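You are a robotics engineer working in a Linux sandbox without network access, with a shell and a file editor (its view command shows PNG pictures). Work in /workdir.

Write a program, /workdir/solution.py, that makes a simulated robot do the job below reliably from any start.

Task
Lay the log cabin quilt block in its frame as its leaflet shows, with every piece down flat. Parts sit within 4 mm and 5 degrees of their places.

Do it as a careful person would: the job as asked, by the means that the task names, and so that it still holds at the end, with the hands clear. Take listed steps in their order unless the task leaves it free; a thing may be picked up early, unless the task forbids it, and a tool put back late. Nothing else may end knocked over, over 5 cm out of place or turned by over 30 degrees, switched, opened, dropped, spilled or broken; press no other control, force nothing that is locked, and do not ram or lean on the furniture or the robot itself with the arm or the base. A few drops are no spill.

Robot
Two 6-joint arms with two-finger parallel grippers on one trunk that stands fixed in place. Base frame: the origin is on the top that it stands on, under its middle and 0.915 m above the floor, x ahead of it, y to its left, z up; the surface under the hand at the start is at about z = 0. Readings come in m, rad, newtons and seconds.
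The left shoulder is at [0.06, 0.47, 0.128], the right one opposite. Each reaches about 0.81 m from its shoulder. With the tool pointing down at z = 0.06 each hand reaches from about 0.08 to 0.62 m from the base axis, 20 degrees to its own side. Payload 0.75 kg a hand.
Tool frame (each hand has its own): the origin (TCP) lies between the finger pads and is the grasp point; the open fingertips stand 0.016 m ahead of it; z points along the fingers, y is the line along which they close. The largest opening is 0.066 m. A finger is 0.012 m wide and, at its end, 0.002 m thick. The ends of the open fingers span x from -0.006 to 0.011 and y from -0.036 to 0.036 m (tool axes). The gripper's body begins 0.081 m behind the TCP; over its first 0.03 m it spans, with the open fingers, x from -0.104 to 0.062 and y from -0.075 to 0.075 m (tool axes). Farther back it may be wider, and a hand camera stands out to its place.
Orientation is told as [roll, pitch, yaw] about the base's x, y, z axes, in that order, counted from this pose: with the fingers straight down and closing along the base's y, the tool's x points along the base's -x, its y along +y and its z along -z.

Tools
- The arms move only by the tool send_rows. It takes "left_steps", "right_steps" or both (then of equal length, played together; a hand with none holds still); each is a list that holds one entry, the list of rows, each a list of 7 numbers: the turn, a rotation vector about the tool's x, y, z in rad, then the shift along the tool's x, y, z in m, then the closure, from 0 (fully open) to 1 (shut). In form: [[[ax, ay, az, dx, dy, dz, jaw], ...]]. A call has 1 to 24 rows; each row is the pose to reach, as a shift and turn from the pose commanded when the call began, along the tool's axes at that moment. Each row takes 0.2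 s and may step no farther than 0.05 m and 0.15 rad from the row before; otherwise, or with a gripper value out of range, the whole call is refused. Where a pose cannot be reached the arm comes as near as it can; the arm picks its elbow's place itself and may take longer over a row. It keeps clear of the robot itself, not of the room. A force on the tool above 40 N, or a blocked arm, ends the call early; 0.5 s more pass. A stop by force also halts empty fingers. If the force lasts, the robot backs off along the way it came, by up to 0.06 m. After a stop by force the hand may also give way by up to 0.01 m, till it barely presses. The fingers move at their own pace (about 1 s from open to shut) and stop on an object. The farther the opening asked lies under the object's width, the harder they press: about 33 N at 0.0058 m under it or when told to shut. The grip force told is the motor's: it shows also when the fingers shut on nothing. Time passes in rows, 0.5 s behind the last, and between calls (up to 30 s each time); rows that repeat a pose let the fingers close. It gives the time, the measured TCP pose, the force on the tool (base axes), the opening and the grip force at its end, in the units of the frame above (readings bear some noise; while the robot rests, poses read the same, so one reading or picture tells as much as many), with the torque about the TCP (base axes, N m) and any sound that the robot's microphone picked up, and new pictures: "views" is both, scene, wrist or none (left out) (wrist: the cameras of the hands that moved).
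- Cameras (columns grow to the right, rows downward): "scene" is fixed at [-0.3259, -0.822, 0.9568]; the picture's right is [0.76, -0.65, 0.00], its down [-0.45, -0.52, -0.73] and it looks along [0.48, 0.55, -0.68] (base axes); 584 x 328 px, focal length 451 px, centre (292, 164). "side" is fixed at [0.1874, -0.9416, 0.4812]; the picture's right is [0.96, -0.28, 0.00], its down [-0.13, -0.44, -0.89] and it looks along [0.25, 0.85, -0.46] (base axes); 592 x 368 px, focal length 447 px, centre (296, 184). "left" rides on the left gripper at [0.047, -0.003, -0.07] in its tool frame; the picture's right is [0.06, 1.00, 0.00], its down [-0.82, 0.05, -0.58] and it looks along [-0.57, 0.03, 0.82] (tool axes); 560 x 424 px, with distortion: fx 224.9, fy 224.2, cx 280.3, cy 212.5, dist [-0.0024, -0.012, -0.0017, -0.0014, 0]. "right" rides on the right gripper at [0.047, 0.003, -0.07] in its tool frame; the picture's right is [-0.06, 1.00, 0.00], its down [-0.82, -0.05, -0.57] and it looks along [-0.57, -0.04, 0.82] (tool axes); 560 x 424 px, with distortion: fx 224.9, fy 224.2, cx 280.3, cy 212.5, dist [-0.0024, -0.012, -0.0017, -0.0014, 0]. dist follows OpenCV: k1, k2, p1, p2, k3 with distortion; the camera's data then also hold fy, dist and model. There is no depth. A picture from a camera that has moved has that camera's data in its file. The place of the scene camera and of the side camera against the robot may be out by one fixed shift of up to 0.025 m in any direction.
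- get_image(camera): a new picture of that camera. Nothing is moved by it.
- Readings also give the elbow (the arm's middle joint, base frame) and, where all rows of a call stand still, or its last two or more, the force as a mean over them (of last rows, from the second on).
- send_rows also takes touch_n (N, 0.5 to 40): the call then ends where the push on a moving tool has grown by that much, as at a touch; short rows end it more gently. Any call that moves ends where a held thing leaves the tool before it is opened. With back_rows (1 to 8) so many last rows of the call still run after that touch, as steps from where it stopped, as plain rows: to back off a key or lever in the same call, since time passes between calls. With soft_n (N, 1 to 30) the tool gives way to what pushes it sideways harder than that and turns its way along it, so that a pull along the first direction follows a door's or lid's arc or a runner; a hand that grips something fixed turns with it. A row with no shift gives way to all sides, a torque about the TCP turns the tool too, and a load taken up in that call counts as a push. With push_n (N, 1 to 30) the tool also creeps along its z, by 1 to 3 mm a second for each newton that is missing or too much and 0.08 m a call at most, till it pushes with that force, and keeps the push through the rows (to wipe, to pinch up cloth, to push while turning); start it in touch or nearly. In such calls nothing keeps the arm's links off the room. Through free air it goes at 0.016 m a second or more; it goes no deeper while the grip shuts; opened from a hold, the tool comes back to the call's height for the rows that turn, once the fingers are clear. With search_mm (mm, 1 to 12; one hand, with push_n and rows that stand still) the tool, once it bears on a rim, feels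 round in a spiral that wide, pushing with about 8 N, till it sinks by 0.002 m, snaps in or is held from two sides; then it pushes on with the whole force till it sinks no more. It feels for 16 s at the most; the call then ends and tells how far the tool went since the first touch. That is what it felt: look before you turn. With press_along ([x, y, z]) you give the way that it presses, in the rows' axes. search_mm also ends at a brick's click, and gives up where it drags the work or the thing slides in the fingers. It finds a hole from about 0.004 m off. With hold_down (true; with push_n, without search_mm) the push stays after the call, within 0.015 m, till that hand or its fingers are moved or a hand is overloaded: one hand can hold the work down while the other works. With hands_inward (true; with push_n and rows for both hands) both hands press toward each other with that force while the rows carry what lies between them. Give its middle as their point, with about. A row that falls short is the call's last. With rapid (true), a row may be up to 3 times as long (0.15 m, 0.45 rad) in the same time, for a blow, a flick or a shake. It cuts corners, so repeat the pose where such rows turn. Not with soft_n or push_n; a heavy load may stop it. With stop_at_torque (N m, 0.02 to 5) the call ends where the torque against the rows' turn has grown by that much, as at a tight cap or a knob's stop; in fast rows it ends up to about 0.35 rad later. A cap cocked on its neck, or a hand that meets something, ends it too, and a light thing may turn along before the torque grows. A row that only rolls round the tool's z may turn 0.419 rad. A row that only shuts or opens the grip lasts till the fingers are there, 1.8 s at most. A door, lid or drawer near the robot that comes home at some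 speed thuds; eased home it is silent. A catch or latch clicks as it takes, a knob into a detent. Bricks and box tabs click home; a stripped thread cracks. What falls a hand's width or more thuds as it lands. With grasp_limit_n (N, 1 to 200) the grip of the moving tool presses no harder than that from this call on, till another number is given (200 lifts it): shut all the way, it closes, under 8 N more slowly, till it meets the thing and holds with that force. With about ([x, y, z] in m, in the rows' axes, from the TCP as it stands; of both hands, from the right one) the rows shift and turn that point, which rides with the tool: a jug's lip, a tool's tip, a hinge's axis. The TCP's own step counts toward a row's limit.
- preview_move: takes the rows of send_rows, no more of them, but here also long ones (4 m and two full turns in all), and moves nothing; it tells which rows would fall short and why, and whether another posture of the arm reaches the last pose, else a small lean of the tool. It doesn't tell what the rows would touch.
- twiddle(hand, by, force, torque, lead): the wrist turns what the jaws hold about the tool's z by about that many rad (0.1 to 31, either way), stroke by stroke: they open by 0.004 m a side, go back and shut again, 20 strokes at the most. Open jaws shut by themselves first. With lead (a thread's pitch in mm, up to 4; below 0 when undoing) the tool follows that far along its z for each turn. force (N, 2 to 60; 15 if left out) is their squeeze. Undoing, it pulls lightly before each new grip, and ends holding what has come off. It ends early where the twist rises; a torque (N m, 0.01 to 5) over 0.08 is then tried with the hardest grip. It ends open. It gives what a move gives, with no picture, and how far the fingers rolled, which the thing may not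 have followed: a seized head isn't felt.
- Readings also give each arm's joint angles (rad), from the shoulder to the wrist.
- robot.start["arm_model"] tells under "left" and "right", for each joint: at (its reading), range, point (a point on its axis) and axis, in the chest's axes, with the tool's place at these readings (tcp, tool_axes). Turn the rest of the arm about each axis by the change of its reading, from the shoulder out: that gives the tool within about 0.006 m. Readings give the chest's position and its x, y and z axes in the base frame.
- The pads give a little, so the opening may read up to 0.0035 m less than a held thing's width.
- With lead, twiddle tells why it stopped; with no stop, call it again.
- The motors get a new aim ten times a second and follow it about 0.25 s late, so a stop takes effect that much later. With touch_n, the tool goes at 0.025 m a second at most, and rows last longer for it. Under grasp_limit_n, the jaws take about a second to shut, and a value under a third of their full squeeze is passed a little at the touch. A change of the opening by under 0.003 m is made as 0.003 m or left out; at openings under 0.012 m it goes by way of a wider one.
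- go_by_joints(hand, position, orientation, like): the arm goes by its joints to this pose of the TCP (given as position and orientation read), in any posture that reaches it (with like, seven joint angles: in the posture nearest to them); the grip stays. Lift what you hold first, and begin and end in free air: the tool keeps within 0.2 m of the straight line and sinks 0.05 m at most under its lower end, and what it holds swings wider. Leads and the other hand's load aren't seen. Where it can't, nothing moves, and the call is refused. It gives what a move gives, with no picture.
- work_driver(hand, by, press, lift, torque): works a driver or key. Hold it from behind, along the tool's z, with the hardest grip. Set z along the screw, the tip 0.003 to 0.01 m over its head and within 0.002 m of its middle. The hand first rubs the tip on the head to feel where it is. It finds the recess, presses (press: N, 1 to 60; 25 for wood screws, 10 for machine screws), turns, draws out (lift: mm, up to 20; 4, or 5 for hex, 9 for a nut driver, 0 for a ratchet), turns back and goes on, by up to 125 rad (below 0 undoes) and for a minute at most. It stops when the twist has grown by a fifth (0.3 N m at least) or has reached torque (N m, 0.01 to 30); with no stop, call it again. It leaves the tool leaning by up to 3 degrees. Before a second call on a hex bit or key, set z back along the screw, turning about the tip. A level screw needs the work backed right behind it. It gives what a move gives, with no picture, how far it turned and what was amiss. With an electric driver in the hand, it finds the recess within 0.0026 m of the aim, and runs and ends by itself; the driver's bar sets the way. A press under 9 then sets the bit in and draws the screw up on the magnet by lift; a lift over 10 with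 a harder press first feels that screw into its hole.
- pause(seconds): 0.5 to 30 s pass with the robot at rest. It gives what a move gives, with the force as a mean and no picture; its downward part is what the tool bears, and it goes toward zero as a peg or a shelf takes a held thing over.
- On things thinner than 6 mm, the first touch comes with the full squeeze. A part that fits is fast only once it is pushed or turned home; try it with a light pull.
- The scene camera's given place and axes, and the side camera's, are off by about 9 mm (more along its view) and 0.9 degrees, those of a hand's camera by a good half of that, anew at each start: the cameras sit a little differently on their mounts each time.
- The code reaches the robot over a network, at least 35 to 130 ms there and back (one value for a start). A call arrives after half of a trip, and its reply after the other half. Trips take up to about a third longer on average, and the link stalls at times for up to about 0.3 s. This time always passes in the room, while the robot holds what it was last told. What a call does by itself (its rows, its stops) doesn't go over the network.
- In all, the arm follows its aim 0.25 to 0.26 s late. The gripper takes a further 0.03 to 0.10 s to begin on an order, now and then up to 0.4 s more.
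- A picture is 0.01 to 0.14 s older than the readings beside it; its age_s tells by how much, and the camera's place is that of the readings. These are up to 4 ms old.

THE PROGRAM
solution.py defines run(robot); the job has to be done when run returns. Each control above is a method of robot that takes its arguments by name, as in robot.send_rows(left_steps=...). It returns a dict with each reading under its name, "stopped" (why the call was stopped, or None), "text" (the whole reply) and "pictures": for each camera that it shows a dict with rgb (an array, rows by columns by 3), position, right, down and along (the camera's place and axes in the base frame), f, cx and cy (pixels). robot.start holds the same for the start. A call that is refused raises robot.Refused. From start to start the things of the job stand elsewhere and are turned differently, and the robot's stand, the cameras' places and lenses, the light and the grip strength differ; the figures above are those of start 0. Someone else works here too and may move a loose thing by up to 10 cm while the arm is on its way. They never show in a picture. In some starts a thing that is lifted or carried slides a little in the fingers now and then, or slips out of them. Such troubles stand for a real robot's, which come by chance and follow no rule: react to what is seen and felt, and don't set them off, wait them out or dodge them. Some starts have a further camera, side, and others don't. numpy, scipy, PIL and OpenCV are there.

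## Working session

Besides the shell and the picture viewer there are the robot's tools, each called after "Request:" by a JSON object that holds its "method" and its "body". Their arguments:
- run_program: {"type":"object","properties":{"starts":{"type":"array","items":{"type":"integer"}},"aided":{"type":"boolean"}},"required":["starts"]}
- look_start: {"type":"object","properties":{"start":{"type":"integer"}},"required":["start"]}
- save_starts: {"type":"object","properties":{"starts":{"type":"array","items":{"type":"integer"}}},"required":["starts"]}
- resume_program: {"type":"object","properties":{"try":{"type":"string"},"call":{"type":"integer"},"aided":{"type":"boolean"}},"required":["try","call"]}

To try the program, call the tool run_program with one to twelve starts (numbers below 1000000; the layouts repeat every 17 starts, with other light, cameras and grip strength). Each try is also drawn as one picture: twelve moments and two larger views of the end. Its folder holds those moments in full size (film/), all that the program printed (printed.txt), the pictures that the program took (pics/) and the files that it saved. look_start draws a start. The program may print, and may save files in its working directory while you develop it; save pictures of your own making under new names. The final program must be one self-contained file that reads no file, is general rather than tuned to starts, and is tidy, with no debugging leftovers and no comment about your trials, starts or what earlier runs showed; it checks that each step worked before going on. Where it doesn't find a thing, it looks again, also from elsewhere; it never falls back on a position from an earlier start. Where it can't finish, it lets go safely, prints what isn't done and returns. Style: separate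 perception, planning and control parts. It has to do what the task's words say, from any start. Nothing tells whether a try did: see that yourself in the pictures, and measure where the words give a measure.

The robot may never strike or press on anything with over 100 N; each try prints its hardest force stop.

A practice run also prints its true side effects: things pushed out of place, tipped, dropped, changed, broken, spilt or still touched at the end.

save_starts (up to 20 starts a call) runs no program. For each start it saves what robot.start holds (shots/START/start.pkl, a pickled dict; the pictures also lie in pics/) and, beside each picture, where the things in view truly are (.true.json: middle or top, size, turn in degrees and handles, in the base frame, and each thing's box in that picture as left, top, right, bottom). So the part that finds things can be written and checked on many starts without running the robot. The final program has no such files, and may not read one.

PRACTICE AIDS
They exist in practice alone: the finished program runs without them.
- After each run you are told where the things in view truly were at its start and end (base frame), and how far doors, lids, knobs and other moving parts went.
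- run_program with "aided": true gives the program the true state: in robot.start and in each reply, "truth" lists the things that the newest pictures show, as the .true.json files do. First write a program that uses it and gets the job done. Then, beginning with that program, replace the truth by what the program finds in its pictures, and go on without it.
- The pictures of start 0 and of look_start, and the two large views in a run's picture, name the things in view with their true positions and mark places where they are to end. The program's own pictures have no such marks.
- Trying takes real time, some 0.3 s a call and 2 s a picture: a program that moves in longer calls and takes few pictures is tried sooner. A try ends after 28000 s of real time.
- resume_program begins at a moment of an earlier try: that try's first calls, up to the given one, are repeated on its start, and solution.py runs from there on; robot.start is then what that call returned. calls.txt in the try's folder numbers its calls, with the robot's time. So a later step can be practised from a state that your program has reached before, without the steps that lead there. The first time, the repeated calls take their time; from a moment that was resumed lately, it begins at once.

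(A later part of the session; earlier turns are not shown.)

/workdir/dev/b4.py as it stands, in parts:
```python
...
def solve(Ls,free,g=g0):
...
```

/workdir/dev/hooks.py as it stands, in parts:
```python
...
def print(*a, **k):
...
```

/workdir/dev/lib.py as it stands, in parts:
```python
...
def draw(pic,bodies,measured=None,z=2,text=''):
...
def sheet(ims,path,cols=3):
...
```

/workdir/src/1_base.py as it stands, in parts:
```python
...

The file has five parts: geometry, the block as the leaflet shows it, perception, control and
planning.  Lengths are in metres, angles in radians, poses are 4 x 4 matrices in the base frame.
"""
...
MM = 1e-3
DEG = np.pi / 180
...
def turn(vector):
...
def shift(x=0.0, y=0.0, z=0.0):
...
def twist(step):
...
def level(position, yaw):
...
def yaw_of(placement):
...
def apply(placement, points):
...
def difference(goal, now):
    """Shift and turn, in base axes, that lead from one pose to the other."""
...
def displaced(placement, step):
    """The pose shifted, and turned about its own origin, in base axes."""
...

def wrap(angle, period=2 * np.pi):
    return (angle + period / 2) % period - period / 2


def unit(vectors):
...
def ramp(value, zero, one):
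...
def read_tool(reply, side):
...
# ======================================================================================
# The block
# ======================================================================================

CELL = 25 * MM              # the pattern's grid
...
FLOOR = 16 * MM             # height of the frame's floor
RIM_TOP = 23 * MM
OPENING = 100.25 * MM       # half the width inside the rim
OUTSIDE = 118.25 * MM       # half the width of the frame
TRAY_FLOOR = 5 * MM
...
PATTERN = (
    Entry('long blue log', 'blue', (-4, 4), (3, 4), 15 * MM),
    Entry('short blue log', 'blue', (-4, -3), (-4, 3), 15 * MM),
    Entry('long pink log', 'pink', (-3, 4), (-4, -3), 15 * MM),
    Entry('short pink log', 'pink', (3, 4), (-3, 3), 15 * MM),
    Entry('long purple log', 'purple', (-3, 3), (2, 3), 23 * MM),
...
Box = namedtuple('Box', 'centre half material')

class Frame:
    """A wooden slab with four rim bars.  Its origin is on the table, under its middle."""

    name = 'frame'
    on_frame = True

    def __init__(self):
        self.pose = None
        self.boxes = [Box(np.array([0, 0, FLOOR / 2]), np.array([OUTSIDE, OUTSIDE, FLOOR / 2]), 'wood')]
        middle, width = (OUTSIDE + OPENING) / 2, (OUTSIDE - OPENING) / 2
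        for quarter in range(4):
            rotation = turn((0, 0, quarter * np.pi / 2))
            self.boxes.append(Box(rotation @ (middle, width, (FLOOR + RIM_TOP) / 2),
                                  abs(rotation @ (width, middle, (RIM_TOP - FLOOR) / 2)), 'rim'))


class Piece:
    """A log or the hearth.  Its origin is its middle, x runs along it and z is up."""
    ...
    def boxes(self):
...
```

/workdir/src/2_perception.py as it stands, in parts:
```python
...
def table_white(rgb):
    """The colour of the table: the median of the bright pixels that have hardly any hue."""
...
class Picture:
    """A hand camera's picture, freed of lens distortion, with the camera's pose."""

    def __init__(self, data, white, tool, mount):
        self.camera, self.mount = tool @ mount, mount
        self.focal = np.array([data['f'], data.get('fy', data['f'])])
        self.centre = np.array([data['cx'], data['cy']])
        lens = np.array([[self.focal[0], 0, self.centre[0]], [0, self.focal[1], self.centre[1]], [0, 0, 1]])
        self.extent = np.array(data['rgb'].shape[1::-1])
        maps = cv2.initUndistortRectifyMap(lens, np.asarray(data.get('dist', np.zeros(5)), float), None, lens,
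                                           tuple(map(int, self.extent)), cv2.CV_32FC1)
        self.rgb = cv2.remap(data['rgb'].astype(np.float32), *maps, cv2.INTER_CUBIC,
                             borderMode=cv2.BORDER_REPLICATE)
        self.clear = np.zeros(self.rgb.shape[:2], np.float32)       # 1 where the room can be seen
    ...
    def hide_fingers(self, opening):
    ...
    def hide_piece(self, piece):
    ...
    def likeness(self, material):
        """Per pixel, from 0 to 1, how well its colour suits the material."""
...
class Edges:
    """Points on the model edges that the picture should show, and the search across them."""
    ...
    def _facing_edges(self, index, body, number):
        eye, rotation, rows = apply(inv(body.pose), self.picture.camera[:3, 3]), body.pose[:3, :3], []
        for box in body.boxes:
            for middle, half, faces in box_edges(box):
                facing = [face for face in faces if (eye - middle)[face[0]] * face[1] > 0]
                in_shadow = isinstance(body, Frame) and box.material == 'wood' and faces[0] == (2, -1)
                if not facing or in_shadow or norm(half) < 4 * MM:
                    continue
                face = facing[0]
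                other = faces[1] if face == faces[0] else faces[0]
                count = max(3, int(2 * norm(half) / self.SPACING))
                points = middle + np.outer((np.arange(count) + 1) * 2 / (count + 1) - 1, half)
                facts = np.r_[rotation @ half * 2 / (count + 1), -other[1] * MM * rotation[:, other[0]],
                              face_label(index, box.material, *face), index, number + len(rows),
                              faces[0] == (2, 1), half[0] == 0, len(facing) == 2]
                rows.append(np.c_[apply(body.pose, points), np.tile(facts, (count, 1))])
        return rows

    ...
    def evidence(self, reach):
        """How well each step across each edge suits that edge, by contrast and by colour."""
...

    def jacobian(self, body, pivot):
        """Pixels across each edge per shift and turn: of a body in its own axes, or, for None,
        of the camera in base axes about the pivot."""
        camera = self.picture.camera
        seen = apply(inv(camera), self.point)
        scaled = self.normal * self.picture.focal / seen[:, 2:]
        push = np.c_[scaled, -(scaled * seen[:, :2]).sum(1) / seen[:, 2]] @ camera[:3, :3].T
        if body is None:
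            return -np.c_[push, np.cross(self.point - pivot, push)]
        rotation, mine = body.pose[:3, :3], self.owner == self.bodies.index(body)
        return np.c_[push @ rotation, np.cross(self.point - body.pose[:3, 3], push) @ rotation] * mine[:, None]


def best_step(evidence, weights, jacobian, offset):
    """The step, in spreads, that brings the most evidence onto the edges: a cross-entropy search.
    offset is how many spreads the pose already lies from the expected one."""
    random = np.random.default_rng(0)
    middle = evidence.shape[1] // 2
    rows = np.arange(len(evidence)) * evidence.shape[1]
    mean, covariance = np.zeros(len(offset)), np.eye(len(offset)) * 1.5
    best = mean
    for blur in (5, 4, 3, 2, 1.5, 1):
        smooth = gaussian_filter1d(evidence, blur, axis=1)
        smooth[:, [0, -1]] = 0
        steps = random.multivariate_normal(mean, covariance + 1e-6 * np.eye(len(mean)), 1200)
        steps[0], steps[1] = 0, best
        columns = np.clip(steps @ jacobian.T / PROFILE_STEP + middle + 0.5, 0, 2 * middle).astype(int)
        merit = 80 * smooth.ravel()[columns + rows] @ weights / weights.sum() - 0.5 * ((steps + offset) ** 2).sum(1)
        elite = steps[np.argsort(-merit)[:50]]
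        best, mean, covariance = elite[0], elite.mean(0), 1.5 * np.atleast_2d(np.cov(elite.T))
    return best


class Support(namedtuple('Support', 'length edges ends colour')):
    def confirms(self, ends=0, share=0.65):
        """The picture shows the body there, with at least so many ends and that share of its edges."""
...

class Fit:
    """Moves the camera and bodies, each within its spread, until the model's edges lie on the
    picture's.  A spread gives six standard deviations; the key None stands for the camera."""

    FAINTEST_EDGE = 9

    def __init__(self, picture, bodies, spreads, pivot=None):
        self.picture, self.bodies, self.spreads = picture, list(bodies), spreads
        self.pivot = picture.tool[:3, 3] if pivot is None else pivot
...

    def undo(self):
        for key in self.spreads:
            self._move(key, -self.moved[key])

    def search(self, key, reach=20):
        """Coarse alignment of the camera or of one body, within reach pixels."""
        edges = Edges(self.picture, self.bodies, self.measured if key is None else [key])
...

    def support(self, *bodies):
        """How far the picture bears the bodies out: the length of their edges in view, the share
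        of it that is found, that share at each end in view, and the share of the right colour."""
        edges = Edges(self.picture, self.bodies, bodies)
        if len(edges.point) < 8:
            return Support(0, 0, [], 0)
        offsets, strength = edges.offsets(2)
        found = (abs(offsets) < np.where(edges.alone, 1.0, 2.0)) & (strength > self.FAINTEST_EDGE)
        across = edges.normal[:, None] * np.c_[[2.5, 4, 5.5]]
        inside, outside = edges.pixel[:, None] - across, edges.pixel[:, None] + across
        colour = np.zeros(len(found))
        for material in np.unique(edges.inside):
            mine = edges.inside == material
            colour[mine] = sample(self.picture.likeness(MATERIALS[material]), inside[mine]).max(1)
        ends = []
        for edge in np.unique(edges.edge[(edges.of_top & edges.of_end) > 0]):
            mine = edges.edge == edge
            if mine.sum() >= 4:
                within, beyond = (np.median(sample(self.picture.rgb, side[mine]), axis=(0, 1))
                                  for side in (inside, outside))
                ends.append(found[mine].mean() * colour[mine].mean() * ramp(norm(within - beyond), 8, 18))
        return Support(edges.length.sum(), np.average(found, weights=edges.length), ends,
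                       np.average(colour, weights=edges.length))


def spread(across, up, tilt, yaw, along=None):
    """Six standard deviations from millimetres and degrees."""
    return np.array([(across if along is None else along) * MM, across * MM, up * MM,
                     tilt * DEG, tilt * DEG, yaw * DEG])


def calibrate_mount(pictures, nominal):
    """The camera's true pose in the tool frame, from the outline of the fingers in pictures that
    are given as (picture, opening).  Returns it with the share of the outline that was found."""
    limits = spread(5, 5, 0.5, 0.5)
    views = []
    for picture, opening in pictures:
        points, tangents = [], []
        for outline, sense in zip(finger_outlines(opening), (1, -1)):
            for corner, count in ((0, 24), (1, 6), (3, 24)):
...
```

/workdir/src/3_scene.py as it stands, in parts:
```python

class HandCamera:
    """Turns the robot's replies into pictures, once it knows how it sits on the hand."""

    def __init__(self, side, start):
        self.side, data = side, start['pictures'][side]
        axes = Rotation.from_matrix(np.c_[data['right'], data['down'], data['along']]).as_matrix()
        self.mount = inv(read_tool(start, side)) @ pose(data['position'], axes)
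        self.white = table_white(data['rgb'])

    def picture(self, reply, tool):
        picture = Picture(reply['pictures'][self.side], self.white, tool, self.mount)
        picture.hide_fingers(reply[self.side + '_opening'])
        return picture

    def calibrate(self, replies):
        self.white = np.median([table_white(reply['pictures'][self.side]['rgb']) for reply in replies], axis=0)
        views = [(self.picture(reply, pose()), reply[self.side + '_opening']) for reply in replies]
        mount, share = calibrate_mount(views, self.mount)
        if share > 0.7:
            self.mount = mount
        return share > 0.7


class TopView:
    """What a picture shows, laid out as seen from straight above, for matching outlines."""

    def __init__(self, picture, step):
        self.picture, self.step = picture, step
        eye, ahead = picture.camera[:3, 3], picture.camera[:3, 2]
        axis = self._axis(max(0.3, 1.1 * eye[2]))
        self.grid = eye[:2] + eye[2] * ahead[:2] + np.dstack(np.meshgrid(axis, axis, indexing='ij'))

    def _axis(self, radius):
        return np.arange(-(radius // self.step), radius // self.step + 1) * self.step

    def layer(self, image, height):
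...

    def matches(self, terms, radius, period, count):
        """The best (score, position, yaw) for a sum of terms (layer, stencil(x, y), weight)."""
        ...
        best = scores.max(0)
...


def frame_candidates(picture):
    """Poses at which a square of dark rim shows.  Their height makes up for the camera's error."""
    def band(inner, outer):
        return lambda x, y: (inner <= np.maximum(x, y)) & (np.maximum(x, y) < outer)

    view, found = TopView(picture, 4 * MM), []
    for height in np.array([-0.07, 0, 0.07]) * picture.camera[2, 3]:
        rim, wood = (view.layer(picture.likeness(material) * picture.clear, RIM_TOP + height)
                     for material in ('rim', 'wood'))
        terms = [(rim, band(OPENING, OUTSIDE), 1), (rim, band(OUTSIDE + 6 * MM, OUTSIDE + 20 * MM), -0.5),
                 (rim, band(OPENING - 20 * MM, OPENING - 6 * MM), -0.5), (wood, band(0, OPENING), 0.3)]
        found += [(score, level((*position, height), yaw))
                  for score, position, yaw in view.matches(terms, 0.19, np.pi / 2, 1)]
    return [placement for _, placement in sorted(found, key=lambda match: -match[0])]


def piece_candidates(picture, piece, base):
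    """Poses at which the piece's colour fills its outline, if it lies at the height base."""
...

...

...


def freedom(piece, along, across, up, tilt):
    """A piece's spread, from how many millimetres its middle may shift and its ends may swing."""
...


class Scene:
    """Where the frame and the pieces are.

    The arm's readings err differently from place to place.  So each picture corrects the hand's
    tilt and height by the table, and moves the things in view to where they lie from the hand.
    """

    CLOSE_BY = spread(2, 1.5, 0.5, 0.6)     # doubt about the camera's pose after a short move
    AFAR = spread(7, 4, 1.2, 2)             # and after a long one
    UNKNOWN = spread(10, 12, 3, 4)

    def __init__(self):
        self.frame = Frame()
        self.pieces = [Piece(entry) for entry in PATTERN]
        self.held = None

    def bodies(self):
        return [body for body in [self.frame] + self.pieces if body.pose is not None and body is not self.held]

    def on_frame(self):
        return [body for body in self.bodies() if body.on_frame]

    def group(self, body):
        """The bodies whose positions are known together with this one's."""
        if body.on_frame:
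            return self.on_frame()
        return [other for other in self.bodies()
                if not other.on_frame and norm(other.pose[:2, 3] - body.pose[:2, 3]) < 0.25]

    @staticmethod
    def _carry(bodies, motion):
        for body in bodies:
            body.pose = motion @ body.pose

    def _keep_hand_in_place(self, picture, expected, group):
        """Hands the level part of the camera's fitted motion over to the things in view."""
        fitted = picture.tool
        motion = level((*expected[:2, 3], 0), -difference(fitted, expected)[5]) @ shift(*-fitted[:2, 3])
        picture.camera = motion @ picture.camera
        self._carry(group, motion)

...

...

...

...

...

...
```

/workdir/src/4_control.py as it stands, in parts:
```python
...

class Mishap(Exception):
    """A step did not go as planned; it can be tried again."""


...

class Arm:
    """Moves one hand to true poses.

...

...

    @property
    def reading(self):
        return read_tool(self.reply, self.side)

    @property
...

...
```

```bash
cd /workdir && mkdir -p old && cp -r src old/src_v1 && cp dev/hooks.py old/hooks_v1.py && python3 - <<'EOF'
import re
p='src/1_base.py'; s=open(p).read()
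s=s.replace('''The file has five parts: geometry, the block as the leaflet shows it, perception, control and
planning.  Lengths are in metres, angles in radians, poses are 4 x 4 matrices in the base frame.''',
'''The file has five parts: geometry, models (of the block and of the arms), perception, control and
planning.  Lengths are in metres, angles in radians, poses are 4 x 4 matrices in the base frame.''')
s=s.replace('''def wrap(angle''','''def spread(across, up, tilt, yaw, along=None):
    """Six standard deviations of a pose, from millimetres and degrees."""
    return np.array([(across if along is None else along) * MM, across * MM, up * MM,
                     tilt * DEG, tilt * DEG, yaw * DEG])


def wrap(angle''')
s=s.replace('''# The block
# ======================================================================================
''','''# Models
# ======================================================================================

class Mishap(Exception):
    """A step did not go as planned; it can be tried again."""

''')
s=s.replace('''OPENING = 100.25 * MM       # half the width inside the rim
''','''RIM_SHOULDER = 21.5 * MM    # where the outline of the rounded rim shows
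OPENING = 100.5 * MM        # half the width inside the rim
''')
s=s.replace('''class Frame:
    """A wooden slab with four rim bars.  Its origin is on the table, under its middle."""

    name = 'frame'
    on_frame = True

    def __init__(self):
        self.pose = None
        self.boxes = [Box(np.array([0, 0, FLOOR / 2]), np.array([OUTSIDE, OUTSIDE, FLOOR / 2]), 'wood')]
        middle, width = (OUTSIDE + OPENING) / 2, (OUTSIDE - OPENING) / 2
        for quarter in range(4):
            rotation = turn((0, 0, quarter * np.pi / 2))
            self.boxes.append(Box(rotation @ (middle, width, (FLOOR + RIM_TOP) / 2),
                                  abs(rotation @ (width, middle, (RIM_TOP - FLOOR) / 2)), 'rim'))


class Piece:''','''class Body:
    """A rigid thing, made of boxes.  Its pose is None while it is not known."""

    UNKNOWNS = 6
    pose = None

    @property
    def estimate(self):
        return self.pose

    def adjust(self, estimate, step):
        self.pose = displaced(estimate, step)


class Frame(Body):
    """A wooden slab with four rim bars.  Its origin is on the table, under its middle."""

    name = 'frame'
    on_frame = True

    def __init__(self):
        self.boxes = [Box(np.array([0, 0, FLOOR / 2]), np.array([OUTSIDE, OUTSIDE, FLOOR / 2]), 'wood')]
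        width = 8.75 * MM
        middle = OUTSIDE - width
        for quarter in range(4):
            rotation = turn((0, 0, quarter * np.pi / 2))
            self.boxes.append(Box(rotation @ (middle, width, (FLOOR + RIM_SHOULDER) / 2),
                                  abs(rotation @ (width, middle, (RIM_SHOULDER - FLOOR) / 2)), 'rim'))


class Piece(Body):''')
s=s[:s.index('        self.pose = None\n        self.on_frame = False')]+'''        self.boxes = [Box(np.zeros(3), self.size / 2, self.colour)]
        self.on_frame = False       # it rests on the frame and moves with it
        self.laid = False

    def corners(self):
        return apply(self.pose, (np.indices((2, 2, 2)).reshape(3, -1).T - 0.5) * self.size)

    def freedom(self, along, across, up, tilt):
        """A spread, from how many millimetres the middle may shift and the ends may rise."""
        half = self.size[0] / 2
        return np.array([along, across, up, tilt / max(half, 0.05), tilt / half, across / half]) * MM


class Chain:
    """The kinematics of one arm, from the robot's own model."""

    JOINTS = [0, 1, 3, 4, 5, 6]
    STRAIGHTEST_ELBOW = 0.5

    def __init__(self, start, side):
        model, chest = start['arm_model'][side], np.asarray(start['chest position'])
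        self.side = side
        self.rest = np.array(model['at'])[self.JOINTS]
        self.points = np.array(model['point'])[self.JOINTS] + chest
        self.axes = unit(np.array(model['axis'])[self.JOINTS])
        self.tool = pose(model['tcp'] + chest, Rotation.from_matrix(np.transpose(model['tool_axes'])).as_matrix())
        self.shoulder = self.points[1]
        self.wrist = apply(inv(self.tool), self.points[4])
        stretched = self.rest.copy()
        stretched[2] = self.STRAIGHTEST_ELBOW
        self.span = norm(apply(self.forward(stretched)[0], self.wrist) - self.shoulder)

    def forward(self, angles):
        """The tool's pose and its Jacobian."""
        motion, points, axes = np.eye(4), [], []
        for point, axis, rotation in zip(self.points, self.axes, turn(self.axes * (angles - self.rest)[:, None])):
            points.append(apply(motion, point))
            axes.append(motion[:3, :3] @ axis)
            motion = motion @ pose(point - rotation @ point, rotation)
        tool = motion @ self.tool
        return tool, np.hstack([np.cross(axes, tool[:3, 3] - points), axes]).T

    def inverse(self, goal, angles):
        for _ in range(30):
            tool, jacobian = self.forward(angles)
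            error = difference(goal, tool)
            if abs(error).max() < 1e-6:
                return angles
            step = np.linalg.solve(jacobian.T @ jacobian + 1e-6 * np.eye(6), jacobian.T @ error)
            angles = angles + step / max(1, abs(step).max() / 0.2)
        raise Mishap('a pose is out of reach')

    def angles_in(self, reply):
        """The joint angles that give the pose read, which is finer than the angles read."""
        return self.inverse(read_tool(reply, self.side), np.array(reply[self.side + '_joint angles'])[self.JOINTS])

    def reaches(self, tool):
        return norm(apply(tool, self.wrist) - self.shoulder) <= self.span

    def drawn_in(self, tool):
        """The pose, moved level toward the shoulder if it is beyond reach."""
        out = apply(tool, self.wrist) - self.shoulder
        excess = norm(out[:2]) - np.sqrt(max(self.span ** 2 - out[2] ** 2, 0.01))
        return shift(*-unit(out[:2]) * max(excess, 0)) @ tool


class Calibration:
    """Where the middle between an arm's fingers truly is, for the angles that its motors read.

    The unknowns are the errors of the arm's foot, of its joints' zeros and of the hand, and a
    remainder that holds only nearby.
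    """

    UNKNOWNS = 24
    FOOT, ZEROS, HAND, REMAINDER = (slice(first, first + 6) for first in range(0, UNKNOWNS, 6))
    SPREAD = np.r_[spread(3, 5, 0.4, 0), np.array([0.6, 0.6, 0.6, 2.6, 1.7, 2.6]) * DEG,
                   spread(0.5, 2, 0.25, 0), spread(0.4, 0.4, 0.12, 0.1)]
    PADS = shift(x=3.5 * MM)        # their middle lies off the axis of the last joint

    def __init__(self, chain):
        self.chain, self.estimate = chain, np.zeros(self.UNKNOWNS)

    def adjust(self, estimate, step):
        self.estimate = estimate + step

    def _ends(self, estimate):
        foot = pose(self.chain.shoulder) @ twist(estimate[self.FOOT]) @ pose(-self.chain.shoulder)
        return foot, self.PADS @ twist(estimate[self.HAND]) @ twist(estimate[self.REMAINDER])

    def _tool(self, angles, estimate):
        foot, hand = self._ends(estimate)
        return foot @ self.chain.forward(angles + estimate[self.ZEROS])[0] @ hand

    def tool(self, angles):
        return self._tool(angles, self.estimate)

    def angles_for(self, tool, near):
        (foot, hand), zeros = self._ends(self.estimate), self.estimate[self.ZEROS]
        return self.chain.inverse(inv(foot) @ tool @ inv(hand), near + zeros) - zeros

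    def jacobian(self, angles):
        tool = self.tool(angles)
        return np.transpose([difference(self._tool(angles, self.estimate + step), tool) / 1e-5
                             for step in 1e-5 * np.eye(self.UNKNOWNS)])
'''
open(p,'w').write(s)

p='src/2_perception.py'; s=open(p).read()
s=s.replace('''    """A hand camera's picture, freed of lens distortion, with the camera's pose."""

    def __init__(self, data, white, tool, mount):
        self.camera, self.mount = tool @ mount, mount
''','''    """A hand camera's picture, freed of lens distortion, with the pose that it was taken from."""

    def __init__(self, data, white, calibration, angles, mount):
        self.calibration, self.angles, self.mount = calibration, angles, mount
        self.place()
''')
s=s.replace('''    @property
    def tool(self):
        return self.camera @ inv(self.mount)
''','''    def place(self):
        """Brings the poses up to date with the arm's calibration."""
        self.tool = self.calibration.tool(self.angles)
        self.camera = self.tool @ self.mount
''')
s=s.replace('''                in_shadow = isinstance(body, Frame) and box.material == 'wood' and faces[0] == (2, -1)
                if not facing or in_shadow or norm(half) < 4 * MM:
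''','''                in_shadow = box.material == 'wood' and faces[0] == (2, -1)
                rounded = box.material == 'rim' and len(facing) == 2
                if not facing or in_shadow or rounded or norm(half) < 4 * MM:
''')
a=s.index('    def jacobian(self, body, pivot):'); b=s.index('def best_step')
s=s[:a]+'''    def jacobian(self, measured):
        """Pixels across each edge per shift and turn of the tool, then of each measured body."""
        camera = self.picture.camera
        seen = apply(inv(camera), self.point)
        scaled = self.normal * self.picture.focal / seen[:, 2:]
        push = np.c_[scaled, -(scaled * seen[:, :2]).sum(1) / seen[:, 2]] @ camera[:3, :3].T

        def about(placement):
            return np.c_[push, np.cross(self.point - placement[:3, 3], push)]

        return np.hstack([-about(self.picture.tool)] +
                         [about(body.pose) * (self.owner == self.bodies.index(body))[:, None] for body in measured])


'''+s[b:]
a=s.index('class Fit:'); b=s.index('    def support(self, *bodies):')
s=s[:a]+'''class Belief:
    """The covariance of the errors of some things' estimates, as a Kalman filter keeps it."""

    def __init__(self, things):
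        ends = np.cumsum([thing.UNKNOWNS for thing in things])
        self.slots = {thing: slice(end - thing.UNKNOWNS, end) for thing, end in zip(things, ends)}
        self.covariance = np.zeros((ends[-1], ends[-1]))

    def fade(self, thing, kept):
        """Keeps only this share of each of the thing's errors."""
        shares = np.ones(len(self.covariance))
        shares[self.slots[thing]] = kept
        self.covariance *= np.outer(shares, shares)

    def loosen(self, effects):
        """Adds independent errors; effects tells per thing how each of them moves its unknowns."""
        root = np.zeros((len(self.covariance), next(iter(effects.values())).shape[1]))
        for thing, effect in effects.items():
            root[self.slots[thing]] = effect
        self.covariance += root @ root.T

    def unsettle(self, body, own, riders=()):
        """The body may have moved by a spread in its own axes, and the riders along with it."""
        motion = np.kron(np.eye(2), body.pose[:3, :3]) * own
        self.loosen({each: np.r_[motion[:3] + np.cross(motion[3:].T, each.pose[:3, 3] - body.pose[:3, 3]).T,
                                 motion[3:]] for each in (body, *riders)})

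    def put(self, body, placement, own):
        body.pose = placement
        self.fade(body, 0)
        self.unsettle(body, own)
        return self


class Fit:
    """Changes the estimates, as far as the belief allows, until the edges of the measured bodies
    lie on the picture's.  Its own unknowns are independent and counted in standard deviations."""

    FAINTEST_EDGE = 9

    def __init__(self, belief, picture, bodies, measured):
        self.belief, self.picture, self.bodies, self.measured = belief, picture, list(bodies), measured
        effect = np.zeros((1 + len(measured), 6, len(belief.covariance)))
        if picture.calibration in belief.slots:
            effect[0, :, belief.slots[picture.calibration]] = picture.calibration.jacobian(picture.angles)
        for rows, body in zip(effect[1:], measured):
            rows[:, belief.slots[body]] = np.eye(6)
        effect = np.vstack(effect)
        variances, axes = np.linalg.eigh(effect @ belief.covariance @ effect.T)
        deviations, axes = np.sqrt(variances[variances > 1e-12]), axes[:, variances > 1e-12]
        self.root, self.gain = axes * deviations, belief.covariance @ effect.T @ axes / deviations
        self.first = {thing: thing.estimate for thing in belief.slots if thing.estimate is not None}
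        self.moved, self.information = np.zeros(len(deviations)), np.eye(len(deviations))

    def _move(self, step):
        self.moved = self.moved + step
        changes = self.gain @ self.moved
        for thing, estimate in self.first.items():
            thing.adjust(estimate, changes[self.belief.slots[thing]])
        self.picture.place()

    def undo(self):
        self._move(-self.moved)

    def accept(self):
        self.belief.covariance -= self.gain @ (np.eye(len(self.moved)) - inv(self.information)) @ self.gain.T

    def search(self, *bodies):
        """Coarse alignment of bodies that move as one, as far across the picture as they may be off."""
        for share, farthest in ((1, 35), (0.4, 12)):
            edges = Edges(self.picture, self.bodies, bodies)
            if len(edges.point) < 8:
                break
            some = slice(None, None, 1 + len(edges.point) // 400)
            jacobian = edges.jacobian(self.measured)[some] @ self.root
            reach = int(min(farthest, share * (4 * np.percentile(norm(jacobian, axis=1), 90) + 3)))
            if reach > 4:
                weights = (edges.length / np.sqrt(edges.edge_length + 10))[some]
                ways = np.linalg.svd(jacobian * np.sqrt(weights)[:, None], full_matrices=False)[2][:6]
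                self._move(best_step(edges.evidence(reach)[some], weights, jacobian @ ways.T, ways @ self.moved) @ ways)
        return self

    def refine(self):
        """Fine alignment of all together, by robust least squares."""
        for reach in (3, 2, 1.5):
            edges = Edges(self.picture, self.bodies, self.measured)
            if not len(edges.point):
                break
            offsets, strength = edges.offsets(reach)
            jacobian = edges.jacobian(self.measured)
            shared = 0.12 ** 2 + (0.12 * MM * norm(jacobian[:, :3], axis=1)) ** 2     # by a whole edge
            trust = edges.length / (5 * 0.4 ** 2 + edges.edge_length * shared)
            trust *= ramp(strength, self.FAINTEST_EDGE - 3, 25) * np.where(edges.alone, 1, 0.1)
            jacobian, step = jacobian @ self.root, np.zeros(len(self.moved))
            for scale in np.array([1, 0.6, 0.4, 0.3]) * reach:
                weights = trust / (1 + ((offsets - jacobian @ step) / scale) ** 2) ** 2
                self.information = jacobian.T @ (jacobian * weights[:, None]) + np.eye(len(step))
                step = np.linalg.solve(self.information, jacobian.T @ (weights * offsets) - self.moved)
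            self._move(step)
        return self

'''+s[b:]
a=s.index('def spread('); b=s.index('def calibrate_mount')
s=s[:a]+s[b:]
open(p,'w').write(s)

p='src/3_scene.py'; s=open(p).read()
a=s.index('class HandCamera'); b=s.index('class TopView')
s=s[:a]+'''class HandCamera:
    """Turns the robot's replies into pictures, once it knows how it sits on the hand."""

    def __init__(self, start, calibration):
        self.calibration, self.side = calibration, calibration.chain.side
        data = start['pictures'][self.side]
        axes = Rotation.from_matrix(np.c_[data['right'], data['down'], data['along']]).as_matrix()
        self.mount = inv(read_tool(start, self.side) @ Calibration.PADS) @ pose(data['position'], axes)
        self.white = table_white(data['rgb'])

    def picture(self, reply):
        picture = Picture(reply['pictures'][self.side], self.white, self.calibration,
                          self.calibration.chain.angles_in(reply), self.mount)
        picture.hide_fingers(reply[self.side + '_opening'])
        return picture

    def calibrate(self, replies):
        self.white = np.median([table_white(reply['pictures'][self.side]['rgb']) for reply in replies], axis=0)
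        views = [(self.picture(reply), reply[self.side + '_opening']) for reply in replies]
        mount, share = calibrate_mount(views, self.mount)
        if share > 0.7:
            self.mount = mount
        return share > 0.7


'''+s[b:]
a=s.index('def frame_candidates'); b=s.index('def piece_candidates')
s=s[:a]+'''def frame_candidates(picture):
    """Poses at which a square of dark rim shows, the camera being a little higher or lower."""
    def band(inner, outer):
        return lambda x, y: (inner <= np.maximum(x, y)) & (np.maximum(x, y) < outer)

    view, eye, found = TopView(picture, 4 * MM), picture.camera[:3, 3], []
    for scale in (0.93, 1, 1.07):
        rim, wood = (view.layer(picture.likeness(material) * picture.clear, eye[2] - scale * (eye[2] - RIM_TOP))
                     for material in ('rim', 'wood'))
        terms = [(rim, band(OPENING, OUTSIDE), 1), (rim, band(OUTSIDE + 6 * MM, OUTSIDE + 20 * MM), -0.5),
                 (rim, band(OPENING - 20 * MM, OPENING - 6 * MM), -0.5), (wood, band(0, OPENING), 0.3)]
        found += [(score, level((*eye[:2] + (position - eye[:2]) / scale, 0), yaw))
                  for score, position, yaw in view.matches(terms, 0.19, np.pi / 2, 1)]
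    return [placement for _, placement in sorted(found, key=lambda match: -match[0])]


'''+s[b:]
s=s[:s.index('def freedom(')]+'''class Scene:
    """Where the frame and the pieces are.  Each picture refines that and the arms' calibration."""

    NEARBY = 0.08       # how far a calibration's remainder holds

    def __init__(self, calibrations):
        self.frame = Frame()
        self.pieces = [Piece(entry) for entry in PATTERN]
        self.held = None
        self.belief = Belief([*calibrations, self.frame, *self.pieces])
        for calibration in calibrations:
            self.belief.loosen({calibration: np.diag(Calibration.SPREAD)})
        self._viewpoints = {}

    def bodies(self):
        return [body for body in [self.frame] + self.pieces if body.pose is not None and body is not self.held]

    def on_frame(self):
        return [body for body in self.bodies() if body.on_frame]

    def unsettle(self, body, own):
        self.belief.unsettle(body, own, self.on_frame() if body is self.frame else ())

    def put(self, piece, placement, own):
        """Notes the piece at a new pose, known within a spread."""
        self.belief.put(piece, placement, own)
        piece.on_frame = (self.frame.pose is not None and
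                          abs(apply(inv(self.frame.pose), placement[:3, 3])[:2]).max() < OUTSIDE)

    def enter(self, picture):
        """Lets the calibration's remainder fade with the way from that camera's last picture."""
        calibration = picture.calibration
        step = difference(picture.tool, self._viewpoints.get(calibration, picture.tool))
        self._viewpoints[calibration] = picture.tool
        kept = np.ones(Calibration.UNKNOWNS)
        kept[Calibration.REMAINDER] = 0.95 * np.exp(-(norm(step[:3]) + 0.1 * norm(step[3:])) / self.NEARBY)
        calibration.estimate = calibration.estimate * kept
        self.belief.fade(calibration, kept)
        self.belief.loosen({calibration: np.diag(np.sqrt(1 - kept ** 2) * Calibration.SPREAD)})
        picture.place()

    def follow_frame(self, picture, *unsettled, length=150, share=0.65):
        """Aligns the frame and what rests on it with the picture, and tells whether they are there.
        The unsettled pieces are left out."""
        group = [body for body in self.on_frame() if body not in unsettled]
        fit = Fit(self.belief, picture, self.bodies(), group).search(*group).refine()
        support = fit.support(*group)
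        return fit.conclude(support.length > length and support._replace(ends=[]).confirms(share=share))

    def follow_piece(self, picture, piece):
        """Aligns the piece with the picture, and tells whether it is about where it was."""
        fit = Fit(self.belief, picture, self.bodies(), [piece]).search(piece).refine()
        return fit.conclude(fit.support(piece).confirms(ends=1))

    def follow_held(self, picture, grip):
        """The held piece's pose in the tool frame, or None if it is not about where grip says."""
        piece = self.held
        guesses = [(0, piece.freedom(2, 0.7, 1, 2))]
        guesses += [(along * MM, piece.freedom(7, 1, 2, 10)) for along in (0, 20, -20, 40, -40, 60, -60)
                    if abs(along) * MM < piece.size[0] / 2]
        for along, own in guesses:
            alone = Belief([piece]).put(piece, picture.tool @ grip @ shift(along), own)
            fit = Fit(alone, picture, self.bodies() + [piece], [piece]).search(piece).refine()
            if fit.support(piece).confirms(ends=1):
                picture.hide_piece(piece)
                return inv(picture.tool) @ piece.pose
        return None

    def find_frame(self, picture):
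        """Looks for the frame all over the picture; what rests on it goes along."""
        frame = self.frame
        before = {body: body.pose for body in self.on_frame()}
        last = before.get(frame, pose())
        for candidate in frame_candidates(picture):
            frame.pose = level(candidate[:3, 3], yaw_of(last) + wrap(yaw_of(candidate) - yaw_of(last), np.pi / 2))
            for body in before:
                body.pose = frame.pose @ inv(last) @ before[body]
            self.unsettle(frame, spread(8, 0, 0, 3))
            if self.follow_frame(picture, length=700, share=0.8):
                return True
        frame.pose = None
        for body in before:
            body.pose = before[body]
        return False

    def find_piece(self, picture, piece, anyhow=False):
        """Looks for the piece all over the picture: lying flat on a tray, or else lying anyhow."""
        piece.pose = None
        if (picture.likeness(piece.colour) * picture.clear).sum() < 80:
            return False
        others = self.bodies()
        guesses = [(TRAY_FLOOR, 0)]
        if anyhow:
            guesses += [(FLOOR, 0), (0.035, 0), (0.012, 12), (0.03, 12)]
        best, best_merit = None, 0
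        for base, tilt in guesses:
            for candidate in piece_candidates(picture, piece, base):
                alone = Belief([piece]).put(piece, candidate, piece.freedom(6, 5, 6, tilt))
                fit = Fit(alone, picture, others + [piece], [piece]).search(piece).refine()
                support = fit.support(piece)
                merit = support.edges + 0.3 * support.colour - 0.04 * bool(tilt)
                if support.confirms(ends=2, share=0.8) and merit > best_merit and not self._taken(piece, others):
                    best, best_merit = (piece.pose, tilt), merit
        piece.pose = None
        if best:
            self.put(piece, best[0], piece.freedom(5, 5, 4, best[1] / 3))
        return best is not None

    @staticmethod
    def _taken(piece, others):
        """Whether the piece's middle would lie within another piece of its colour."""
        return any((abs(apply(inv(other.pose), piece.pose[:3, 3])) < other.size / 2).all()
                   for other in others if isinstance(other, Piece) and other.colour == piece.colour)
'''
open(p,'w').write(s)
p='src/2_perception.py'; s=open(p).read()
s=s.replace('''    def undo(self):
        self._move(-self.moved)

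    def accept(self):
        self.belief.covariance -= self.gain @ (np.eye(len(self.moved)) - inv(self.information)) @ self.gain.T
''','''    def conclude(self, confirmed):
        """Adds what the picture told to the belief if it is confirmed, and else takes it all back."""
        if confirmed:
            self.belief.covariance -= self.gain @ (np.eye(len(self.moved)) - inv(self.information)) @ self.gain.T
        else:
            self._move(-self.moved)
        return confirmed
''')
open(p,'w').write(s)
p='src/4_control.py'; s=open(p).read()
a=s.index('class Mishap'); b=s.index('class Arm:')
s=s[:a]+s[b:]
open(p,'w').write(s)
EOF
cat > dev/c1.py <<'EOF'
# replay run 012 through the filter: how far does each picture move the hand relative to the frame?
exec(open('/workdir/dev/lib.py').read())
U=np.array([MM]*3+[DEG]*3); A=[]
for st in eval(sys.argv[1]):
    start,out=pickle.load(open(f'runs/012_start{st}/out.pkl','rb'))
    cals={sd:Calibration(Chain(start,sd)) for sd in ('left','right')}; sc=Scene(list(cals.values()))
    for side in ('left','right'):
        cam=HandCamera(start,cals[side]); rs=[o for o in out if o['side']==side]
        ok=cam.calibrate([o['r'] for o in rs if o['tag']=='cal'])
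        for i,o in enumerate(rs[1:]):
            t=time.time(); p=cam.picture(o['r']); sc.enter(p)
            if i==0: print(st,side,ok,sc.find_frame(p),sc.frame.pose[:2,3],round(time.time()-t,2)); continue
            a=inv(sc.frame.pose)@p.tool; r=sc.follow_frame(p); d=difference(inv(sc.frame.pose)@p.tool,a)/U
            s=Fit(sc.belief,p,[sc.frame],[sc.frame]).support(sc.frame)
            if i<5 or not r or abs(d[:3]).max()>1.2: print('  ',i,r,d.round(2),f'{s.length:.0f} {s.edges:.2f} {time.time()-t:.2f}')
            if i>3: A.append(d)
        print('  ',cals[side].estimate*1000)
print(np.sqrt((np.array(A)**2).mean(0)))
EOF
export OMP_NUM_THREADS=1; python3 dev/c1.py "[0,1,2]" > v/a.txt & python3 dev/c1.py "[3,4,5]" > v/b.txt; wait; cat v/a.txt v/b.txt | cut -c1-220
```

```text
0 left True True [ 0.26  -0.099] 0.85
   1 True [ 3.34  0.31 -0.57  0.16  0.04  0.18] 1059 0.98 0.15
   2 True [ 0.54  0.18 -1.09 -0.17 -0.18 -0.07] 1494 0.95 0.14
   3 True [-0.03 -0.24 -0.04 -0.02  0.02  0.03] 461 0.96 0.09
   4 True [ 0.09  0.15 -0.12  0.    0.02  0.04] 1107 0.90 0.11
   [  1.052   0.333  -0.078   2.911  -6.407   0.     -8.356   3.295   1.891  20.411   1.862 -25.108  -0.019  -0.03   -0.007   1.79   -1.159   0.      0.126   0.015   0.031  -0.715  -0.236   0.4  ]
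0 right True True [ 0.257 -0.102] 0.84
   1 True [ 1.7  -0.89 -0.47 -0.2   0.08  0.29] 974 0.99 0.17
   2 True [-0.12  0.02 -0.82  0.08 -0.02 -0.01] 1777 0.99 0.12
   3 True [-0.14  0.2  -0.05  0.06  0.03  0.01] 1233 0.98 0.13
   4 True [ 0.08 -0.36 -0.45  0.04  0.02  0.01] 941 0.99 0.11
   [ -1.818  -0.125   0.287  -4.774   6.177   0.      8.407  -5.463  -1.614 -38.742 -19.624  31.877  -0.04    0.089  -0.092  -2.498  -0.35    0.      0.075  -0.044   0.048   0.163   0.608   0.287]
1 left True True [ 0.294 -0.092] 0.81
   1 True [4.15 1.03 0.59 0.12 0.19 0.14] 1081 0.99 0.15
   2 True [ 1.18  1.28 -1.16 -0.04 -0.36 -0.03] 1463 0.98 0.17
   3 True [ 0.08  0.02  0.02 -0.01 -0.03  0.03] 718 1.00 0.09
   4 True [ 0.19  0.19 -0.14  0.04  0.04 -0.04] 1154 0.95 0.11
   [  1.095   0.025  -0.815   1.506  -3.646   0.    -10.985   0.018  -2.234  10.691  14.795 -48.861  -0.045  -0.04    0.252   1.143   1.526   0.     -0.047   0.065   0.022  -0.241   0.466  -0.534]
1 right True True [ 0.286 -0.099] 0.79
   1 True [-3.18 -0.81 -0.46 -0.13  0.21 -0.23] 1385 0.99 0.18
   2 True [ 0.65 -0.37 -0.9  -0.01 -0.01  0.06] 1742 0.98 0.12
   3 True [ 0.12 -0.24 -0.39  0.11 -0.05  0.01] 1245 0.99 0.13
   4 True [-0.   -0.22 -0.33  0.04  0.02  0.02] 960 0.98 0.10
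   [  0.171  -0.716  -0.329  -0.519   2.221   0.     -4.195   0.228  -7.871  17.267   6.758 -55.598  -0.033   0.236   0.062  -1.844  -3.591   0.     -0.05   -0.033   0.106   0.764   0.614   0.405]
2 left True True [ 0.209 -0.119] 0.84
   1 True [ 0.34  1.69 -1.87 -0.21  0.43 -0.12] 1054 0.98 0.16
   2 True [ 0.1   0.09 -0.44 -0.02 -0.05 -0.05] 1679 0.97 0.12
   3 True [-0.17  0.08 -0.09 -0.03  0.03  0.  ] 500 0.99 0.09
   4 True [ 0.1   0.17 -0.09 -0.    0.01 -0.01] 1138 0.92 0.10
   [ 0.672  1.737  0.482 -1.174  3.503  0.    -6.83  -3.482 -3.386 40.93   2.03  32.268  0.085  0.06  -0.077  2.148  2.725  0.    -0.068  0.427 -0.02  -1.551 -0.127 -0.319]
2 right True True [ 0.216 -0.121] 0.79
   1 True [-1.42 -0.02 -0.4  -0.    0.17 -0.27] 1078 1.00 0.16
   2 True [ 0.35  0.02 -0.52 -0.04  0.02  0.01] 1756 0.99 0.11
   3 True [-0.05 -0.12 -0.3   0.08 -0.05  0.02] 1201 0.99 0.12
   4 True [-0.01 -0.3  -0.49  0.02  0.05 -0.01] 919 0.99 0.10
   [ 0.435 -0.667 -0.212 -0.395 -4.096  0.    -4.347  5.158 -4.414 19.237 -1.344 -5.746  0.098  0.092  0.016 -2.344 -0.691  0.     0.027 -0.109 -0.044  0.317 -0.131  0.14 ]
[0.155 0.195 0.215 0.067 0.07  0.026]
3 left True True [ 0.303 -0.117] 0.85
   1 True [ 9.42  2.46 -1.83  0.06 -0.02 -0.03] 1083 0.99 0.16
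   2 True [-0.03 -0.41 -0.7  -0.03 -0.11  0.01] 1004 0.97 0.11
   3 True [ 0.3   0.11  0.29 -0.01 -0.06  0.02] 691 0.98 0.09
   4 True [ 0.23 -0.2  -0.44  0.02  0.08 -0.04] 1000 0.92 0.10
   [  1.665   0.846  -0.333   4.048  -4.195   0.    -17.146   1.146  -4.514  35.501   9.919 -52.202  -0.077  -0.137   0.249   2.822   0.856   0.     -0.074  -0.079   0.049   0.004   0.396  -0.635]
3 right True True [ 0.298 -0.136] 0.8
   1 True [-6.03 -5.86  1.97  0.63  0.08 -0.45] 913 0.97 0.16
   2 True [ 0.66 -0.19 -0.6  -0.06 -0.03 -0.1 ] 1791 0.99 0.12
   3 True [ 0.32 -0.04 -0.27  0.04  0.    0.03] 1269 0.98 0.13
   4 True [ 0.04 -0.14 -0.33  0.04  0.03 -0.01] 979 0.98 0.10
   [  0.087  -2.8     0.076  -2.339  -6.531   0.    -11.626   4.15    3.112  26.081 -47.154 -39.45   -0.041   0.181  -0.071  -2.632  -2.205   0.      0.067  -0.157   0.019   0.307   0.843  -0.118]
4 left True True [ 0.24  -0.088] 0.85
   1 True [ 0.99  0.09 -0.86  0.02  0.22  0.07] 1040 0.99 0.16
   2 True [ 0.14 -0.3  -0.17 -0.13 -0.01 -0.04] 1660 0.96 0.15
   3 True [-0.09 -0.26 -0.22  0.01  0.04  0.04] 485 0.99 0.09
   4 True [-0.02 -0.02 -0.1   0.    0.03  0.06] 907 0.93 0.10
   [  1.805   0.828  -0.253  -2.859   3.212   0.    -12.82   -4.552  -3.482  66.216  12.862  33.618   0.039  -0.133   0.005   1.409  -3.502   0.     -0.053   0.019   0.018  -0.028   0.061  -0.255]
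4 right True True [ 0.239 -0.079] 0.83
   1 True [-4.12  2.45 -1.02 -0.29  0.06  0.13] 1092 0.99 0.17
   2 True [-0.18  0.09 -0.13  0.    0.    0.04] 1770 0.99 0.15
   3 True [-0.08 -0.03  0.11  0.01 -0.   -0.02] 1212 0.99 0.13
   4 True [ 0.27  0.36 -0.07  0.19 -0.06  0.03] 907 0.99 0.11
   [  0.982   0.731  -0.379   0.699   8.148   0.     -6.128  -7.703  -2.023  23.436  27.291 -29.16   -0.036   0.093  -0.048  -1.637  -2.013   0.      0.15   -0.013   0.106   0.329   0.937  -0.201]Traceback (most recent call last):
  File "/workdir/dev/c1.py", line 12, in <module>
    if i==0: print(st,side,ok,sc.find_frame(p),sc.frame.pose[:2,3],round(time.time()-t,2)); continue
                                               ~~~~~~~~~~~~~^^^^^^
TypeError: 'NoneType' object is not subscriptable
```

```bash
cd /workdir && cat > dev/c2.py <<'EOF'
exec(open('/workdir/dev/lib.py').read())
start,out=pickle.load(open(f'runs/012_start5/out.pkl','rb'))
side='left'
cal=Calibration(Chain(start,side)); sc=Scene([cal]); cam=HandCamera(start,cal); rs=[o for o in out if o['side']==side]
print(cam.calibrate([o['r'] for o in rs if o['tag']=='cal']))
p=cam.picture(rs[1]['r']); ims=[]
for c in frame_candidates(p):
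    sc.frame.pose=c; sc.unsettle(sc.frame,spread(8,0,0,3)); ims.append(draw(p,[sc.frame],z=1))
    f=Fit(sc.belief,p,[sc.frame],[sc.frame]).search(sc.frame).refine(); print(c[:2,3],yaw_of(c)/DEG,f.support(sc.frame),f.moved); ims.append(draw(p,[sc.frame],z=1)); f.conclude(False)
sheet(ims,'v/o.jpg',2)
EOF
python3 dev/c2.py
```

```text
True
[ 0.282 -0.094] 6.3611093629270335e-15 Support(length=np.float64(612.1865452756556), edges=np.float64(0.987902421469193), ends=[np.float64(0.9523809523809523), np.float64(1.0)], colour=np.float64(0.9934786819385473)) [ 0.796 -0.997 -1.715  0.935 -0.005  0.818 -1.418  0.262  0.485]
[ 0.289 -0.092] 6.3611093629270335e-15 Support(length=np.float64(611.9517806042777), edges=np.float64(0.9878910388473314), ends=[np.float64(0.9523809523809523), np.float64(1.0)], colour=np.float64(0.9937439145263999)) [ 0.561 -0.863 -0.184 -1.954  0.731  0.906 -1.497  0.258  0.381]
[ 0.273 -0.087] 6.3611093629270335e-15 Support(length=np.float64(611.6377335821378), edges=np.float64(0.987876288383127), ends=[np.float64(0.9523809523809523), np.float64(1.0)], colour=np.float64(0.9940307102212012)) [ 0.28  -0.408 -0.406 -1.031  0.243  1.04  -1.235  0.589  0.1  ]
```

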